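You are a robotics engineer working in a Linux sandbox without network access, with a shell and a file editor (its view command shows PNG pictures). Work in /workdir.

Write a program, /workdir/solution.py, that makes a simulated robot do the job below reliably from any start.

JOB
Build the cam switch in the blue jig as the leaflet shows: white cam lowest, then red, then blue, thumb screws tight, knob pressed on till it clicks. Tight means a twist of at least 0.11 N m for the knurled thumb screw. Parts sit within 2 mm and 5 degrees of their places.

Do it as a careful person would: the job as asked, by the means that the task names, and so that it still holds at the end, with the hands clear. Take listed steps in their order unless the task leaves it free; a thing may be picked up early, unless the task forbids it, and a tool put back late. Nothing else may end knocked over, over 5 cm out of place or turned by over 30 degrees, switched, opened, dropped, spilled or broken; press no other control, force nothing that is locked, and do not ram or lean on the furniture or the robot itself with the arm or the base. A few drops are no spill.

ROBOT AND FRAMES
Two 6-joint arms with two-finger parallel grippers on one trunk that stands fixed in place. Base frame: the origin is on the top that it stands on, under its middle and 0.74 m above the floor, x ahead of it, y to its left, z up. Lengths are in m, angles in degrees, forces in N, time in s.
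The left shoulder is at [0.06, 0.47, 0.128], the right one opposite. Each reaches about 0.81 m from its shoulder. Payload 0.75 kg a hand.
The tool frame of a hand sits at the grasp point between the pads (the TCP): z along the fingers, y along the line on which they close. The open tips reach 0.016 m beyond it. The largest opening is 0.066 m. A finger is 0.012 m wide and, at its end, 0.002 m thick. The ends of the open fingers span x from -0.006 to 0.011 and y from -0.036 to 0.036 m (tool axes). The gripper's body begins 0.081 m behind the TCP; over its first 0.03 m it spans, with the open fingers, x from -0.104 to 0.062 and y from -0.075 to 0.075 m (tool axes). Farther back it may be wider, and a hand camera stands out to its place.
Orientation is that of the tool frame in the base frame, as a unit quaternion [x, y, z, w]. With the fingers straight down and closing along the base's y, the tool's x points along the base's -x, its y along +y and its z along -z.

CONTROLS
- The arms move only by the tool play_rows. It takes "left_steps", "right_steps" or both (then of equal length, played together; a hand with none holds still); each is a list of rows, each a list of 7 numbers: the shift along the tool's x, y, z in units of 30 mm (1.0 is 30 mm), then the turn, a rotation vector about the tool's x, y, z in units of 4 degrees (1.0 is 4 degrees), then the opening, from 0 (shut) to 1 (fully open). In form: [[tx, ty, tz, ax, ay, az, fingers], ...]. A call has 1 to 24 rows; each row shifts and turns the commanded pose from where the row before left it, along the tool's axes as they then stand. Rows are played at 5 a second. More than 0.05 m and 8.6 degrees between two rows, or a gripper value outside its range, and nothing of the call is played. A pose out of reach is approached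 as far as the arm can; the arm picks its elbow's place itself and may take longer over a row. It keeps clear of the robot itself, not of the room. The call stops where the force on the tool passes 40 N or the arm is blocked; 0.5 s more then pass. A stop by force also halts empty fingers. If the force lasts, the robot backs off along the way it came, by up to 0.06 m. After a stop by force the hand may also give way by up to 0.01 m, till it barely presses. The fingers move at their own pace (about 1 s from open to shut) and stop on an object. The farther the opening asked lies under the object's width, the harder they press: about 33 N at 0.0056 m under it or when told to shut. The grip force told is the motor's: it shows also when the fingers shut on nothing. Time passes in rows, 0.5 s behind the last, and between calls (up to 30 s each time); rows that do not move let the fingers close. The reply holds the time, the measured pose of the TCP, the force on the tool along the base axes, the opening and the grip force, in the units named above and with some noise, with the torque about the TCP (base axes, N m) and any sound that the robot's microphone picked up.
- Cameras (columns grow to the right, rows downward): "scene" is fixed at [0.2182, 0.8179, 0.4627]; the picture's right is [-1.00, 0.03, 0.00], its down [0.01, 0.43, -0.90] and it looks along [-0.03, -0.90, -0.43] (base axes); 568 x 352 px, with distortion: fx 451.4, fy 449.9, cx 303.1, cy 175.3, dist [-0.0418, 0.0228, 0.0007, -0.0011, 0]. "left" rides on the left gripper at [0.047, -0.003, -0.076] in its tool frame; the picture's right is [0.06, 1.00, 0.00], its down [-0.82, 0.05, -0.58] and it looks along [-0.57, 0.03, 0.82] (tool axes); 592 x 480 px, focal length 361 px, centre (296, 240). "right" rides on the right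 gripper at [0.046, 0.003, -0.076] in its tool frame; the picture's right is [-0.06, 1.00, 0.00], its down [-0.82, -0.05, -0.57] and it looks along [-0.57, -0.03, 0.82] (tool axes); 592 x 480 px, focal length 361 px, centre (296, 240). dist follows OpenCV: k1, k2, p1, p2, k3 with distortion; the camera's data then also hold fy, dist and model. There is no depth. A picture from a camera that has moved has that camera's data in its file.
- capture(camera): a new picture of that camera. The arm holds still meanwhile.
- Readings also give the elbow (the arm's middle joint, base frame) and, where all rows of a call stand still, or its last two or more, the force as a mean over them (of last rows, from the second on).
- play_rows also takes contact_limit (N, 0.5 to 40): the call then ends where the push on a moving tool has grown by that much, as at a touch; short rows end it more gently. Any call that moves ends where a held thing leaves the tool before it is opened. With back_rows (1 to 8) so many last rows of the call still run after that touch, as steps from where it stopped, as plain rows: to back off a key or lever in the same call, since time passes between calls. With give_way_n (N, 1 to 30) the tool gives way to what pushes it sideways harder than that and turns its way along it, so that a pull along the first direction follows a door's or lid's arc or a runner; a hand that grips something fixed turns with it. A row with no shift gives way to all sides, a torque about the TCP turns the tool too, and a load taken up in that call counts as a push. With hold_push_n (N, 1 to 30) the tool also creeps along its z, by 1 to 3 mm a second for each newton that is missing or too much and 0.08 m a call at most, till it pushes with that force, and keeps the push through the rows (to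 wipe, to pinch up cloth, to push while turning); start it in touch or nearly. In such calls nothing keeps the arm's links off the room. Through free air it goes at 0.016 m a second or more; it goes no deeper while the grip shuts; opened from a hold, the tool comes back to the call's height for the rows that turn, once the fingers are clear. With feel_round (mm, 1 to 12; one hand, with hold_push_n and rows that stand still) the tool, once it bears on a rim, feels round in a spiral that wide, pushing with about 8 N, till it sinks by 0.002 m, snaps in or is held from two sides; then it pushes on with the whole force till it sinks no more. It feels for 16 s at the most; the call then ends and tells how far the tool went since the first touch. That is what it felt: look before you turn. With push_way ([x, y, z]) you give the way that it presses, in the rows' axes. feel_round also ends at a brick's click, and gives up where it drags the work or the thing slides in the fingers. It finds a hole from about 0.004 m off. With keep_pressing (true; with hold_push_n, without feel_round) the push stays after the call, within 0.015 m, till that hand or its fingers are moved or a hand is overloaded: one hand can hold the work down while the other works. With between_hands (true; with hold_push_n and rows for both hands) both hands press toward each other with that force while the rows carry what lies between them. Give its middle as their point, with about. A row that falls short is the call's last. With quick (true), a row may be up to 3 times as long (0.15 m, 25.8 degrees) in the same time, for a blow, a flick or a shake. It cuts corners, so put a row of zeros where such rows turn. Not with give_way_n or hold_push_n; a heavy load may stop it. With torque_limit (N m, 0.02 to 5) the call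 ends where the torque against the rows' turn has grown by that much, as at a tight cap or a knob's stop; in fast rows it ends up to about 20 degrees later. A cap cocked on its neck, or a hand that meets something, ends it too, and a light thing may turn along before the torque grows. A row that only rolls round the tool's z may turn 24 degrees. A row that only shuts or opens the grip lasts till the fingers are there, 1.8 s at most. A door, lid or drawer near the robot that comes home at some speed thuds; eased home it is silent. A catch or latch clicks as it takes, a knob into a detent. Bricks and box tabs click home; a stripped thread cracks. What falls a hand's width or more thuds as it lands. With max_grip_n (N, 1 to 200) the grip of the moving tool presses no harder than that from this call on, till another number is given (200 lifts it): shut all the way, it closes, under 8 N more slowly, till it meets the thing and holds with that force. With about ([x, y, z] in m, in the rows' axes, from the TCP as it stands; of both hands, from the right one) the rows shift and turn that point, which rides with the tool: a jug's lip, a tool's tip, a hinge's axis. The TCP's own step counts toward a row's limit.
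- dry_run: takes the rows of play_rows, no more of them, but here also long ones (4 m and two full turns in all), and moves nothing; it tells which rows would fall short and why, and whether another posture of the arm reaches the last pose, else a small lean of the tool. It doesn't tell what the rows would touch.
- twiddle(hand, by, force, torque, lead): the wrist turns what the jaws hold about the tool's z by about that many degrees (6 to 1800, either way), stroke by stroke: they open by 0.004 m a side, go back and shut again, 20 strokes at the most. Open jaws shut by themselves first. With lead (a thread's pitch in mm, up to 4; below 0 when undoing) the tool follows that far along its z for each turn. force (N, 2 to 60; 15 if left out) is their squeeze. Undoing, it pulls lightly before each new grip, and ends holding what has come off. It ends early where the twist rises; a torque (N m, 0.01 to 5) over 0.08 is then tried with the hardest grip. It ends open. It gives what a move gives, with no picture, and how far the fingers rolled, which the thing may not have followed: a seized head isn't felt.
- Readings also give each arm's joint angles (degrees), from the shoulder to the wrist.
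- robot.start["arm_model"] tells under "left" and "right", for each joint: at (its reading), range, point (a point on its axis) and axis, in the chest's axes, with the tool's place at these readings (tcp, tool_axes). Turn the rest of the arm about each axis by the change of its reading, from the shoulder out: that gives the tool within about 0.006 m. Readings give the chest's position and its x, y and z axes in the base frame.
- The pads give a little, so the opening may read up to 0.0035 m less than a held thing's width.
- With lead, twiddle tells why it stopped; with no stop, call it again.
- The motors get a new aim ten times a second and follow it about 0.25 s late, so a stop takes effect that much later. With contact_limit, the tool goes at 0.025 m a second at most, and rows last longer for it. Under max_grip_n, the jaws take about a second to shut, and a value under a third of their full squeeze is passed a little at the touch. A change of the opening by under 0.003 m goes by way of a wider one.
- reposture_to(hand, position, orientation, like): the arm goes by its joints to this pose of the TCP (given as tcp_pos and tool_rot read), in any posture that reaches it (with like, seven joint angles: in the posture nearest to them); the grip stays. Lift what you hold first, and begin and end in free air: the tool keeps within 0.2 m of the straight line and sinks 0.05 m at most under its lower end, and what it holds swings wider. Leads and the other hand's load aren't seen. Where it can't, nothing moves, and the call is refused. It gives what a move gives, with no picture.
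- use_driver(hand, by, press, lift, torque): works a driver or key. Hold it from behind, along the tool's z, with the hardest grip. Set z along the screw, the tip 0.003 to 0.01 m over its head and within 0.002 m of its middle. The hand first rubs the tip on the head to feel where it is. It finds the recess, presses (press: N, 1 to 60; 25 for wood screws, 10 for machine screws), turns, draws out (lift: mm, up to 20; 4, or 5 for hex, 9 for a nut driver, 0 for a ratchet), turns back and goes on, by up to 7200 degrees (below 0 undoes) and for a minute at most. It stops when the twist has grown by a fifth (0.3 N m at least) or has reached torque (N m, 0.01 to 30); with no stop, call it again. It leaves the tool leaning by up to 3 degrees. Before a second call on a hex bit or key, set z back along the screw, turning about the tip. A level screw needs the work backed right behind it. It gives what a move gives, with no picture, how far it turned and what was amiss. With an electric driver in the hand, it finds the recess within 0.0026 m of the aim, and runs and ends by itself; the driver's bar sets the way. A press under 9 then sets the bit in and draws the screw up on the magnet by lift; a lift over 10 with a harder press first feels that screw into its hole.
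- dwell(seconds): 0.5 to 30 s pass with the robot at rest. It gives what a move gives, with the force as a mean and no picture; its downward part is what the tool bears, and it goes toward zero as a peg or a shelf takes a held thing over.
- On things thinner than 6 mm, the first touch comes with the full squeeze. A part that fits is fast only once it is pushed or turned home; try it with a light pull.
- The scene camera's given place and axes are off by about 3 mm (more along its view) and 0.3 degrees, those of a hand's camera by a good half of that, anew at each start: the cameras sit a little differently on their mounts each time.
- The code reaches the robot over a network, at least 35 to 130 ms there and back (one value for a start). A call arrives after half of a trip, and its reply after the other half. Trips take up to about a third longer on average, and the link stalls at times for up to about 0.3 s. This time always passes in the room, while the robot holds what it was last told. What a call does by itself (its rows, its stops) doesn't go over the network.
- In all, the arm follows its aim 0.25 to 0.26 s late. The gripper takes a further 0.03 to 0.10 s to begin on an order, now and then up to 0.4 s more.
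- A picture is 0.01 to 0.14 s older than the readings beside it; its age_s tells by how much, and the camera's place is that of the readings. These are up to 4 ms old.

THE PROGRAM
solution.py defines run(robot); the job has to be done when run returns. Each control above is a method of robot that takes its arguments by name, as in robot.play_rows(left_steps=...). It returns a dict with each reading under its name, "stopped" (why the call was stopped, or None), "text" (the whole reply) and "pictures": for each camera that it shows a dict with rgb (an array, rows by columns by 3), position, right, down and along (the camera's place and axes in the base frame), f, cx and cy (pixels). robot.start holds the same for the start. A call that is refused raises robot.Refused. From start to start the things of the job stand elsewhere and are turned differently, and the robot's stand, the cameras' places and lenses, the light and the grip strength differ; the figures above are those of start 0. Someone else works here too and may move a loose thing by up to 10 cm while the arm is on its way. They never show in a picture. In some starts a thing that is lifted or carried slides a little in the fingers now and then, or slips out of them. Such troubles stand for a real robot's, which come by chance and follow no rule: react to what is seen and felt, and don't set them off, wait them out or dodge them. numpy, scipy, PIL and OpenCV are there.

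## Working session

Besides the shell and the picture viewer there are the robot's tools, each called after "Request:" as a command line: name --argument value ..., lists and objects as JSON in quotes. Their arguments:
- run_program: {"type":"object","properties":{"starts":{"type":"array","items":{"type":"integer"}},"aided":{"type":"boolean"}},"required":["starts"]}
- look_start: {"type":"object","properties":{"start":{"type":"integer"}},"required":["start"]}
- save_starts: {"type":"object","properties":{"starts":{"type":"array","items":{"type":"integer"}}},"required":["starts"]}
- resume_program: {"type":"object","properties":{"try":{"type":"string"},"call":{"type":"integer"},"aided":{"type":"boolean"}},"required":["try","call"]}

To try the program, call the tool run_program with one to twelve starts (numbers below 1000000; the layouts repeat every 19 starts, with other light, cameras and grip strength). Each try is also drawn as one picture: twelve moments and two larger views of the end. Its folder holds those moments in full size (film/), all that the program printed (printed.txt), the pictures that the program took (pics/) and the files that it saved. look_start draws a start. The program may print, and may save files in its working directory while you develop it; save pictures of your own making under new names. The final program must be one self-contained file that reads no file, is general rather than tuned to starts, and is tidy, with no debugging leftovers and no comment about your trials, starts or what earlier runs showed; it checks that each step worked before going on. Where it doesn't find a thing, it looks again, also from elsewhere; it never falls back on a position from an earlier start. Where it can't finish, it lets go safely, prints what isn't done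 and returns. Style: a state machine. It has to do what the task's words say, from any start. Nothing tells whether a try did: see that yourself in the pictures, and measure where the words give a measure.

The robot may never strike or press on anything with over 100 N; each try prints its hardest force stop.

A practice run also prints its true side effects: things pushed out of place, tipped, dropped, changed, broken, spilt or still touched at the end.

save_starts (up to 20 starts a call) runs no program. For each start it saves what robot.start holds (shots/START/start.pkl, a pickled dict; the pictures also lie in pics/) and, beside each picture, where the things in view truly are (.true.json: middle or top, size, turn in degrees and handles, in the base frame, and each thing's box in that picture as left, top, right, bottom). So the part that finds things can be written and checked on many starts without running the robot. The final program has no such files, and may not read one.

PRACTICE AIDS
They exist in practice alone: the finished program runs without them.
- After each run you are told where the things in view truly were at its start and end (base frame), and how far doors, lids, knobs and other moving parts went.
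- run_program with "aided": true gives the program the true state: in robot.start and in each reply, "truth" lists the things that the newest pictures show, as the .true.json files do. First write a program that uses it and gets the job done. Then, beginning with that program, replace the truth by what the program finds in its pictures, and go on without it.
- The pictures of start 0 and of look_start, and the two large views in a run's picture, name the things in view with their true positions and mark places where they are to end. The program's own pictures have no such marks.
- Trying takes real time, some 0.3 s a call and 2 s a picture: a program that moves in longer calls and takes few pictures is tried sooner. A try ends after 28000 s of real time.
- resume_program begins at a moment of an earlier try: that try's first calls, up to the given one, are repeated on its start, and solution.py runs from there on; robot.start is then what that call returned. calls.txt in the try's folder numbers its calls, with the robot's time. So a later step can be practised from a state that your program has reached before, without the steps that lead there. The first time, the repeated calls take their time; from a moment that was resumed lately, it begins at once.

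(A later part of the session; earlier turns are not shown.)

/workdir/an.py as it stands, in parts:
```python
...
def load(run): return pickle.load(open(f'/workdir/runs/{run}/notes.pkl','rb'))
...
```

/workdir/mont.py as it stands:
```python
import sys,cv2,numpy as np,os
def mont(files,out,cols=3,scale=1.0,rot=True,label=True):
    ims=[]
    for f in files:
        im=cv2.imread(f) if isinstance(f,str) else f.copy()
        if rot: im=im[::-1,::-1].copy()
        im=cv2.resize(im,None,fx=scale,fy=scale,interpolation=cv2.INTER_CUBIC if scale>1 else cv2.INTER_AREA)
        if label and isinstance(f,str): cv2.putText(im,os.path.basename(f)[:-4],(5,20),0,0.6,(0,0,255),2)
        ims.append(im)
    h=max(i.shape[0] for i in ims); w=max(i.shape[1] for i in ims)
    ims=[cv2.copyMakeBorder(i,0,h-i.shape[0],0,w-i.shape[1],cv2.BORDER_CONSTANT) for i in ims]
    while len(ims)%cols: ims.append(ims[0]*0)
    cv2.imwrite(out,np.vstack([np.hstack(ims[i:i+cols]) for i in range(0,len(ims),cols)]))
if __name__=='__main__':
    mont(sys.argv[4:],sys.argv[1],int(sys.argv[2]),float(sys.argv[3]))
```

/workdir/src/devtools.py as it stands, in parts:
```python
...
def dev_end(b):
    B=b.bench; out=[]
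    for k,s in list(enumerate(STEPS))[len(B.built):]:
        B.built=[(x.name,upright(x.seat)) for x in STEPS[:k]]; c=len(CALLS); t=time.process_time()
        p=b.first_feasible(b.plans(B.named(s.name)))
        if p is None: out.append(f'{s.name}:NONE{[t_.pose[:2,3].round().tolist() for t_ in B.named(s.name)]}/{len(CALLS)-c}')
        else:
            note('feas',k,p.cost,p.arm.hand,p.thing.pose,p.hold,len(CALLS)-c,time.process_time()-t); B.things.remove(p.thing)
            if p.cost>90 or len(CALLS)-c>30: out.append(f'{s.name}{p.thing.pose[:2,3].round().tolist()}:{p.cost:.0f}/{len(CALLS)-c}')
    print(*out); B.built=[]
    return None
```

Request:
run_program --starts '[9,4,13,10]'

```text
start 9: the program crashed; ended at 168 s after 116 calls; force stops 0; side effects: none; picture: runs/020_start9/film.png
truly, at the start (base frame, m): switch foot middle [0.209, -0.023, 0.014], turned 108.0 degrees; contact deck middle [0.259, -0.117, 0.012], turned 86.0 degrees; white cam middle [0.291, 0.072, 0.013], turned 94.0 degrees; contact bridge middle [0.236, 0.079, 0.007], turned 61.0 degrees; contact deck middle [0.156, -0.328, 0.012], turned 82.0 degrees; red cam middle [0.198, 0.226, 0.013], turned 39.0 degrees; contact bridge middle [0.224, 0.173, 0.007], turned 74.0 degrees; contact bridge middle [0.266, 0.113, 0.007], turned 86.0 degrees; contact deck middle [0.129, -0.139, 0.012], turned 60.0 degrees; blue cam middle [0.28, 0.15, 0.013], turned 148.0 degrees; contact bridge middle [0.159, 0.128, 0.007], turned 68.0 degrees; contact bridge middle [0.123, 0.167, 0.007], turned 107.0 degrees; detent housing middle [0.259, -0.251, 0.01], turned 89.0 degrees; star wheel middle [0.248, 0.277, 0.02], turned 79.0 degrees; front plate middle [0.005, -0.273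, 0.007], turned 95.0 degrees; dial ring middle [0.155, 0.304, 0.005], turned 128.0 degrees
truly, at the end (base frame, m): switch foot middle [0.11, -0.02, 0.03], turned 90.0 degrees; contact deck middle [0.259, -0.117, 0.012], turned 86.0 degrees; white cam middle [0.291, 0.072, 0.013], turned 94.0 degrees; contact bridge middle [0.236, 0.079, 0.007], turned 61.0 degrees; contact deck middle [0.156, -0.328, 0.012], turned 82.0 degrees; red cam middle [0.198, 0.226, 0.013], turned 39.0 degrees; contact bridge middle [0.224, 0.173, 0.007], turned 74.0 degrees; contact bridge middle [0.266, 0.113, 0.007], turned 86.0 degrees; contact deck middle [0.129, -0.139, 0.012], turned 60.0 degrees; blue cam middle [0.28, 0.15, 0.013], turned 148.0 degrees; contact bridge middle [0.159, 0.128, 0.007], turned 68.0 degrees; contact bridge middle [0.123, 0.167, 0.007], turned 107.0 degrees; detent housing middle [0.259, -0.251, 0.01], turned 89.0 degrees; star wheel middle [0.248, 0.277, 0.02], turned 79.0 degrees; front plate middle [0.005, -0.273, 0.007], turned 95.0 degrees; dial ring middle [0.155, 0.304, 0.005], turned 128.0 degrees
bridge:NONE[[25.0, 66.0]]/6
Traceback (most recent call last):
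  File "solution.py", line 1912, in run
    pickle.dump((NOTES,CALLS),open('notes.pkl','wb')); print(STATE)
    ~~~~~~~~~~~^^^^^^^^^^^^^^^^^^^^^^^^^^^^^^^^^^^^^^
_pickle.PicklingError: Can't pickle <class '<run_path>.Hold'>: import of module '<run_path>' failed

start 4: the program crashed; ended at 176 s after 138 calls; force stops 0; side effects: none; picture: runs/020_start4/film.png
truly, at the start (base frame, m): switch foot middle [0.259, -0.061, 0.014], turned 117.0 degrees; contact deck middle [0.227, -0.171, 0.012], turned 113.0 degrees; white cam middle [0.151, 0.054, 0.013], turned 108.0 degrees; contact bridge middle [0.264, 0.101, 0.007], turned 62.0 degrees; contact bridge middle [0.159, 0.11, 0.007], turned 103.0 degrees; contact deck middle [0.146, -0.315, 0.012], turned 63.0 degrees; red cam middle [0.277, 0.171, 0.013], turned 90.0 degrees; contact bridge middle [0.216, 0.102, 0.007], turned 86.0 degrees; contact bridge middle [0.044, 0.063, 0.007], turned 82.0 degrees; contact deck middle [0.014, -0.142, 0.012], turned 99.0 degrees; blue cam middle [0.223, 0.256, 0.013], turned -169.0 degrees; contact bridge middle [0.188, 0.143, 0.007], turned 112.0 degrees; contact bridge middle [0.12, 0.239, 0.007], turned 70.0 degrees; detent housing middle [0.237, -0.302, 0.01], turned 102.0 degrees; star wheel middle [0.271, 0.29, 0.02], turned 87.0 degrees; front plate middle [-0.056, -0.243, 0.007], turned 78.0 degrees
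truly, at the end (base frame, m): switch foot middle [0.11, -0.02, 0.03], turned 90.0 degrees; contact deck middle [0.227, -0.171, 0.012], turned 113.0 degrees; white cam middle [0.151, 0.054, 0.013], turned 108.0 degrees; contact bridge middle [0.264, 0.101, 0.007], turned 62.0 degrees; contact bridge middle [0.159, 0.11, 0.007], turned 103.0 degrees; contact deck middle [0.146, -0.315, 0.012], turned 63.0 degrees; red cam middle [0.277, 0.171, 0.013], turned 90.0 degrees; contact bridge middle [0.216, 0.102, 0.007], turned 86.0 degrees; contact bridge middle [0.044, 0.063, 0.007], turned 82.0 degrees; contact deck middle [0.014, -0.142, 0.012], turned 99.0 degrees; blue cam middle [0.223, 0.256, 0.013], turned -169.0 degrees; contact bridge middle [0.188, 0.143, 0.007], turned 112.0 degrees; contact bridge middle [0.12, 0.239, 0.007], turned 70.0 degrees; detent housing middle [0.237, -0.302, 0.01], turned 102.0 degrees; star wheel middle [0.271, 0.29, 0.02], turned 87.0 degrees; front plate middle [-0.056, -0.243, 0.007], turned 78.0 degrees
bridge[39.0, 63.0]:197/26
Traceback (most recent call last):
  File "solution.py", line 1912, in run
    pickle.dump((NOTES,CALLS),open('notes.pkl','wb')); print(STATE)
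    ~~~~~~~~~~~^^^^^^^^^^^^^^^^^^^^^^^^^^^^^^^^^^^^^^
_pickle.PicklingError: Can't pickle <class '<run_path>.Hold'>: import of module '<run_path>' failed

start 13: the program crashed; ended at 191 s after 137 calls; force stops 1, the hardest at 40 N; side effects: none; picture: runs/020_start13/film.png
truly, at the start (base frame, m): switch foot middle [0.066, 0.11, 0.014], turned -77.0 degrees; contact deck middle [0.04, 0.208, 0.012], turned -93.0 degrees; white cam middle [0.136, 0.076, 0.013], turned -93.0 degrees; contact bridge middle [-0.015, 0.084, 0.007], turned -90.0 degrees; contact bridge middle [0.213, -0.003, 0.007], turned -77.0 degrees; contact deck middle [0.142, 0.357, 0.012], turned -104.0 degrees; red cam middle [0.037, -0.095, 0.013], turned -103.0 degrees; contact bridge middle [0.162, -0.004, 0.007], turned -70.0 degrees; contact bridge middle [0.095, -0.022, 0.007], turned -76.0 degrees; contact deck middle [0.225, 0.192, 0.012], turned -105.0 degrees; blue cam middle [0.11, -0.075, 0.013], turned 12.0 degrees; contact bridge middle [0.159, -0.047, 0.007], turned -80.0 degrees; contact bridge middle [0.099, -0.168, 0.007], turned -98.0 degrees; detent housing middle [-0.002, 0.337, 0.01], turned -101.0 degrees; star wheel middle [0.023, -0.22, 0.02], turned -42.0 degrees; front plate middle [0.239, 0.374, 0.007], turned -116.0 degrees
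truly, at the end (base frame, m): switch foot middle [0.19, 0.07, 0.03], turned -90.0 degrees; contact deck middle [0.04, 0.208, 0.012], turned -93.0 degrees; white cam middle [0.136, 0.076, 0.013], turned -93.0 degrees; contact bridge middle [-0.015, 0.084, 0.007], turned -90.0 degrees; contact bridge middle [0.213, -0.003, 0.007], turned -77.0 degrees; contact deck middle [0.142, 0.357, 0.012], turned -104.0 degrees; red cam middle [0.037, -0.095, 0.013], turned -103.0 degrees; contact bridge middle [0.162, -0.004, 0.007], turned -70.0 degrees; contact bridge middle [0.095, -0.022, 0.007], turned -76.0 degrees; contact deck middle [0.297, 0.192, 0.012], turned -100.0 degrees; blue cam middle [0.11, -0.075, 0.013], turned 12.0 degrees; contact bridge middle [0.159, -0.047, 0.007], turned -80.0 degrees; contact bridge middle [0.099, -0.168, 0.007], turned -98.0 degrees; detent housing middle [-0.002, 0.337, 0.01], turned -101.0 degrees; star wheel middle [0.023, -0.22, 0.02], turned -42.0 degrees; front plate middle [0.239, 0.374, 0.007], turned -116.0 degrees

Traceback (most recent call last):
  File "solution.py", line 1912, in run
    pickle.dump((NOTES,CALLS),open('notes.pkl','wb')); print(STATE)
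    ~~~~~~~~~~~^^^^^^^^^^^^^^^^^^^^^^^^^^^^^^^^^^^^^^
_pickle.PicklingError: Can't pickle <class '<run_path>.Hold'>: import of module '<run_path>' failed

start 10: the program crashed; ended at 172 s after 107 calls; force stops 0; side effects: none; picture: runs/020_start10/film.png
truly, at the start (base frame, m): switch foot middle [0.038, 0.14, 0.014], turned -113.0 degrees; contact deck middle [0.151, 0.158, 0.012], turned -120.0 degrees; white cam middle [0.071, -0.041, 0.013], turned -39.0 degrees; contact bridge middle [0.205, -0.075, 0.007], turned -114.0 degrees; contact bridge middle [0.154, -0.101, 0.007], turned -110.0 degrees; contact deck middle [0.135, 0.293, 0.012], turned -85.0 degrees; red cam middle [0.16, -0.162, 0.013], turned -143.0 degrees; contact bridge middle [0.119, -0.047, 0.007], turned -56.0 degrees; contact bridge middle [0.032, -0.086, 0.007], turned -85.0 degrees; contact deck middle [0.269, 0.119, 0.012], turned -70.0 degrees; blue cam middle [0.022, -0.187, 0.013], turned -53.0 degrees; contact bridge middle [0.078, -0.236, 0.007], turned -81.0 degrees; contact bridge middle [0.103, -0.152, 0.007], turned -66.0 degrees; detent housing middle [0.037, 0.28, 0.01], turned -102.0 degrees; star wheel middle [-0.014, -0.267, 0.02], turned -67.0 degrees; front plate middle [0.343, 0.31, 0.007], turned -90.0 degrees
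truly, at the end (base frame, m): switch foot middle [0.19, 0.02, 0.03], turned -90.0 degrees; contact deck middle [0.151, 0.158, 0.012], turned -120.0 degrees; white cam middle [0.071, -0.041, 0.013], turned -39.0 degrees; contact bridge middle [0.205, -0.075, 0.007], turned -114.0 degrees; contact bridge middle [0.154, -0.101, 0.007], turned -110.0 degrees; contact deck middle [0.135, 0.293, 0.012], turned -85.0 degrees; red cam middle [0.16, -0.162, 0.013], turned -143.0 degrees; contact bridge middle [0.119, -0.047, 0.007], turned -56.0 degrees; contact bridge middle [0.032, -0.086, 0.007], turned -85.0 degrees; contact deck middle [0.269, 0.119, 0.012], turned -70.0 degrees; blue cam middle [0.022, -0.187, 0.013], turned -53.0 degrees; contact bridge middle [0.078, -0.236, 0.007], turned -81.0 degrees; contact bridge middle [0.103, -0.152, 0.007], turned -66.0 degrees; detent housing middle [0.037, 0.28, 0.01], turned -102.0 degrees; star wheel middle [-0.014, -0.267, 0.02], turned -67.0 degrees; front plate middle [0.343, 0.31, 0.007], turned -90.0 degrees

Traceback (most recent call last):
  File "solution.py", line 1912, in run
    pickle.dump((NOTES,CALLS),open('notes.pkl','wb')); print(STATE)
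    ~~~~~~~~~~~^^^^^^^^^^^^^^^^^^^^^^^^^^^^^^^^^^^^^^
_pickle.PicklingError: Can't pickle <class '<run_path>.Hold'>: import of module '<run_path>' failed
```

```bash
cd /workdir && export OMP_NUM_THREADS=1 && sed -i "s/p.thing.pose,p.hold,len/p.thing.pose,tuple(p.hold),len/" src/devtools.py && grep -v dry_run runs/020_start13/calls.txt | sed -n '36,75p' | cut -c1-150 | tr '\n' ';'; ls runs/020_start13/pics | tr '\n' ' '; ls runs/020_start13/film
```

```text
44 72.3 s play_rows;45 73.2 s reposture_to;47 77.7 s play_rows;51 113.4 s play_rows;52 113.5 s capture;53 127.3 s play_rows;54 127.4 s capture;55 128.8 s play_rows;56 130.2 s play_rows;57 131.1 s play_rows;58 132.6 s play_rows;59 134.2 s play_rows;60 134.3 s capture;62 137.5 s play_rows;63 137.6 s capture;64 139.4 s play_rows;65 139.5 s capture;66 140.7 s play_rows;67 141.5 s play_rows;68 142.3 s play_rows;69 143.1 s play_rows;70 143.2 s capture;71 145.0 s play_rows;72 146.0 s play_rows;73 146.8 s play_rows;74 147.9 s play_rows;75 148.9 s play_rows;76 150.9 s play_rows;78 152.8 s play_rows;79 152.9 s capture;83 160.0 s play_rows;000_left.json 000_left.png 000_right.json 000_right.png 000_scene.json 000_scene.png 003_left.json 003_left.png 006_left.json 006_left.png 008_left.json 008_left.png 010_left.json 010_left.png 013_left.json 013_left.png 016_right.json 016_right.png 019_right.json 019_right.png 021_right.json 021_right.png 023_right.json 023_right.png 026_right.json 026_right.png 035_left.json 035_left.png 039_left.json 039_left.png 047_right.json 047_right.png 050_right.json 050_right.png 064_left.json 064_left.png 067_left.json 067_left.png 074_left.json 074_left.png 077_left.json 077_left.png 079_left.json 079_left.png 085_left.json 085_left.png 095_left.json 095_left.png 00_0s.png
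01_13s.png
02_25s.png
03_38s.png
04_49s.png
05_63s.png
06_78s.png
07_127s.png
08_142s.png
09_151s.png
10_172s.png
11_191s.png
```

View /workdir/runs/020_start13/film.png

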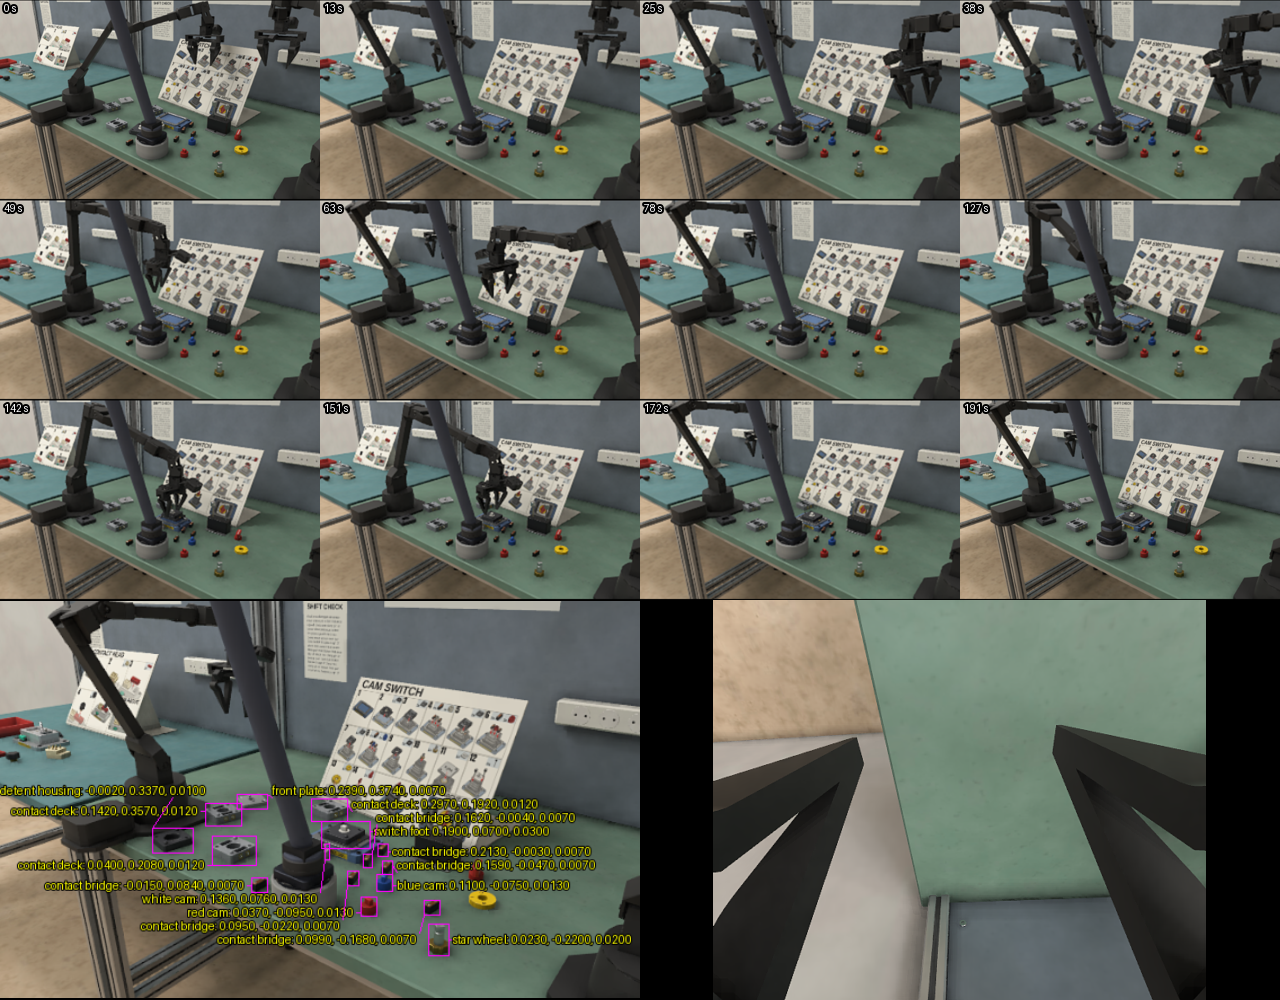

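```bash
cd /workdir && head -47 runs/020_start13/calls.txt | cut -c1-150 | sed 's/play_rows/P/; s/capture/C/; s/dry_run/D/; s/reposture_to/R/; s/ s / /' | tr '\n' ';'; export OMP_NUM_THREADS=1; python - <<'E'
import cv2,numpy as np
d='runs/020_start13/'
a=[cv2.resize(cv2.imread(d+f),(568,352)) for f in ('film/05_63s.png','film/06_78s.png','pics/047_right.png','pics/050_right.png')]
cv2.imwrite('v/a.png',np.vstack([np.hstack(a[:2]),np.hstack([x[::-1,::-1] for x in a[2:]])]))
import json
for f in ('035_left','039_left','047_right','050_right'): j=json.load(open(d+'pics/'+f+'.json')); print(f,j['position'],j['along'])
E
```

```text
1 1.2 R;2 3.6 P;3 3.7 C;4 5.6 P;5 5.7 C;6 7.6 P;7 7.7 C;8 9.6 P;9 9.7 C;10 12.5 P;11 12.6 C;12 13.5 R;13 15.9 P;14 16.0 C;15 18.0 P;16 18.1 C;17 20.0 P;18 20.1 C;19 21.9 P;20 22.0 C;21 24.8 P;22 24.9 C;23 38.0 D;24 41.0 P;25 41.1 D;26 44.0 P;27 44.1 D;28 48.6 P;29 48.7 C;30 49.4 D;31 52.0 P;32 52.3 C;33 53.0 D;34 57.6 P;35 57.7 D;36 63.2 P;37 64.0 P;38 64.1 C;39 64.7 D;40 67.3 P;41 67.4 C;42 68.0 D;43 70.5 P;44 72.3 P;45 73.2 R;46 73.3 D;47 77.7 P;035_left [0.1593, 0.1562, 0.2224] [0.2255, -0.4975, -0.8376]
039_left [0.1065, 0.1342, 0.2013] [0.5157, -0.3143, -0.7971]
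047_right [0.1652, -0.0239, 0.2222] [0.1051, 0.5505, -0.8282]
050_right [0.1131, -0.0045, 0.2022] [0.3952, 0.3638, -0.8435]
```

View /workdir/v/a.png

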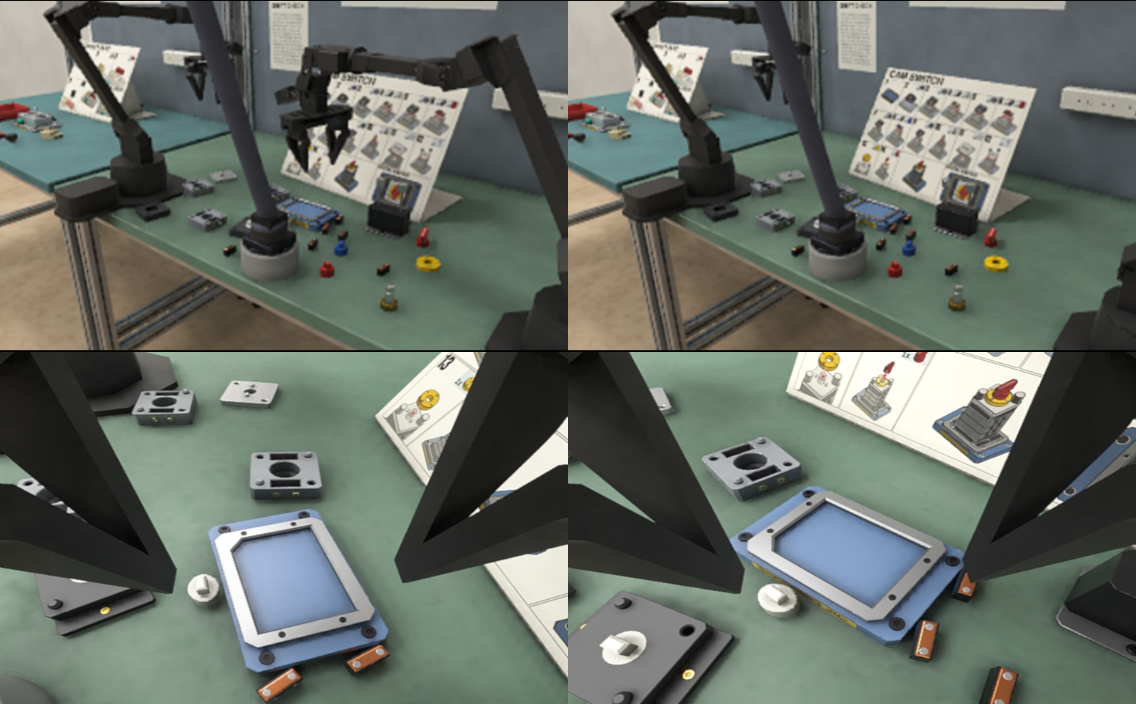

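```bash
cd /workdir && export OMP_NUM_THREADS=1 && cat > _b.py <<'E'
from an import *
import re
def scene(st):
    T={}
    for f in glob.glob(f'shots/{st}/**/*.true.json',recursive=True):
        j=json.load(open(f)); L=j if isinstance(j,list) else [v for v in j.values() if isinstance(v,list)][0]
        for t in L: T[(t['name'],tuple(t['centre']))]=t
    return list(T.values())
if __name__=='__main__':
  for st in (9,4,17,14):
    print(st,[(t['name'][-9:],[round(1000*x) for x in t['centre'][:2]],t['yaw']) for t in scene(st) if np.hypot(*t['centre'][:2])<0.2])
E
python _b.py; cat > _a.py <<'E'
import cv2,numpy as np,glob
a=[cv2.imread(f) for st in (9,4) for f in sorted(glob.glob(f'runs/020_start{st}/pics/*_left.png'))[3:5]]
cv2.imwrite('v/a.png',np.vstack([np.hstack([x[::-1,::-1] for x in a[i:i+2]]) for i in (0,2)])[::1,::1])
E
python _a.py
```

```text
9 [('tact deck', [129, -139], 60.0)]
4 [('white cam', [151, 54], 108.0), ('ct bridge', [159, 110], 103.0), ('ct bridge', [44, 63], 82.0), ('tact deck', [14, -142], 99.0)]
17 [('ct bridge', [103, 90], 49.0), ('ct bridge', [150, 57], 85.0), ('ct bridge', [45, 82], 109.0), ('ct bridge', [153, 90], 89.0)]
14 [('red cam', [163, 52], 60.0), ('ct bridge', [72, 70], 110.0), ('tact deck', [40, -146], 124.0), ('ct bridge', [151, 94], 87.0)]
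```

View /workdir/v/a.png

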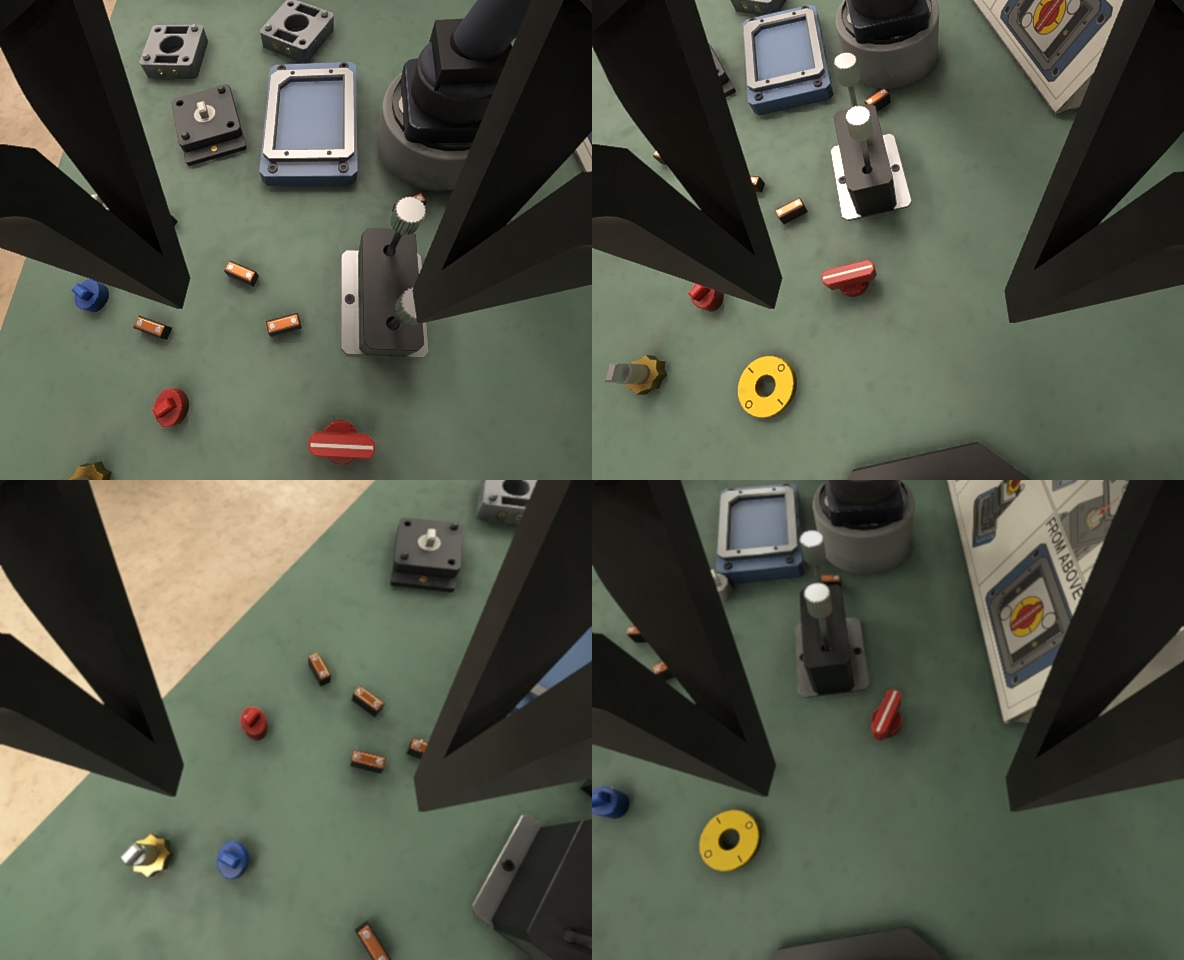

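```bash
cd /workdir && export OMP_NUM_THREADS=1 && ls runs/015*; sed -n '/^def run/,$p' runs/015_*/solution.py | tail -32 | cut -c1-220; head -c 600 runs/015_*/printed.txt
```

```text
runs/015_start13:
calls.txt
film
film.png
pics
printed.txt
probe.pkl
solution.py

runs/015_start4:
calls.txt
film
film.png
pics
printed.txt
probe.pkl
solution.py

runs/015_start9:
calls.txt
film
film.png
pics
printed.txt
probe.pkl
solution.py
            pushed = np.where(left * ways > 0.5 * np.abs(change), np.minimum(np.abs(left) + np.abs(extra), self.STICK) * ways, 0)

    def sink(self, start, height, held=np.eye(4), arc=6, pace=4):
        """Lowers the held thing from these angles to a height: by the shoulder for arc mm, then straight down."""
        level = (self.model.tool(start) @ held)[2, 3]
        bent = self.lowered(start, max(height, level - arc), held)
        tool = self.model.tool(bent)
        joints = self.model.joints(pose((0, 0, height - (tool @ held)[2, 3])) @ tool)
        ways = np.sign(joints - bent) * (np.abs(joints - bent) > self.STICK / 2)
        ways[1] = 1
        commands = [self.command_for(joints, ways)]
        if (self.tool() @ held)[2, 3] > level - arc + 2 > height + 2:
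            commands.insert(0, self.command_for(bent, np.eye(6)[1]))
        done = self.play(self.aims(commands, pace))
        note('sink', self.hand, height, (self.tool() @ held)[:3, 3], self.reading('wrist_force'))  #dev
        return done
import pickle,re
def note(*a): pass
def run(robot):
    link=Link(robot); arm=Arm(link,'left'); arm.regain_aim(); out=[]
    rng=np.random.default_rng(int(abs(arm.mount).sum()*1e6)%100000)
    for i in range(420):
        a=np.radians(rng.uniform(20,110)); d=np.array([np.cos(a),np.sin(a),0])
        arm.grip=rng.choice([0,20,36,66]); h=np.radians(-90+rng.uniform(-140,140)); t=np.radians(rng.choice([0,0,15,-15,30,-30,45,-45])); z=rng.choice([24,24,24,40,70,110])
        mk=lambda p:nudged(hanging(p,h),[0,0,0,0,t,0])
        P=[mk(d*230+(0,0,150)),mk(d*230+(0,0,z)),mk(d*20+(0,0,z))]
        mid=nudged(arm.aim,gap(arm.aim,P[0])/2)
        try: r=robot.dry_run(left_steps=arm.rows([mid]+P))
        except robot.Refused as e: r={'text':'refused '+str(e)}
        if i<2: print({k:v for k,v in r.items() if k!='pictures'})
        out.append((arm.grip,a,h,t,z,P,r['text']))
    pickle.dump(out,open('probe.pkl','wb'))
==> runs/015_start13/printed.txt <==
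{'stopped': None, 'text': "left hand would fall short: row 4 (row 4: the arm would meet the robot's body; short by 0.07 m and 0.0 degrees; no clear posture reaches the last pose from here)", 'left hand would fall short': "row 4 (row 4: the arm would meet the robot's body; short by 0.07 m and 0.0 degrees; no clear posture reaches the last pose from here)"}
{'stopped': None, 'text': "left hand would fall short: row 4 (row 4: the arm would meet the robot's body; short by 0.058 m and 0.0 degrees; no clear posture reaches the last pose from here)", 'left hand would fall short': "row 4 (row 4: the a
==> runs/015_start4/printed.txt <==
{'stopped': None, 'text': 'left hand would fall short: row 2, 3, 4 (row 2: joint 6 at its end (1 is at the shoulder); short by 0.09 m and 50.0 degrees; no clear posture reaches the last pose from here)', 'left hand would fall short': 'row 2, 3, 4 (row 2: joint 6 at its end (1 is at the shoulder); short by 0.09 m and 50.0 degrees; no clear posture reaches the last pose from here)'}
{'stopped': None, 'text': 'left hand would fall short: row 2, 3, 4 (row 2: joint 6 at its end (1 is at the shoulder); short by 0.145 m and 72.0 degrees; no clear posture reaches the last pose from here)', 'left hand 
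==> runs/015_start9/printed.txt <==
{'stopped': None, 'text': 'left hand would fall short: row 2, 3, 4 (row 2: joint 6 at its end (1 is at the shoulder); short by 0.046 m and 22.0 degrees; no clear posture reaches the last pose from here)', 'left hand would fall short': 'row 2, 3, 4 (row 2: joint 6 at its end (1 is at the shoulder); short by 0.046 m and 22.0 degrees; no clear posture reaches the last pose from here)'}
{'stopped': None, 'text': "left hand would fall short: row 4 (row 4: the arm would meet the robot's body; short by 0.121 m and 0.0 degrees; no clear posture reaches the last pose from here)", 'left hand would fall 
```

```bash
cd /workdir && ls && wc -l src/*.py
```

```text
_a.py
_b.py
an.py
build.py
crop.py
dev.py
ed.py
exp
mont.py
pics
plot.py
pmodels.py
refit.py
runs
shapefit.py
shots
solution.py
src
st.py
start0
tools.py
v
  241 src/arm.py
  176 src/bench.py
   50 src/devtools.py
  132 src/find.py
  183 src/geom.py
  605 src/job.py
   39 src/kin.py
   74 src/model.py
   96 src/parts.py
  160 src/room.py
  167 src/track.py
 1923 total
```

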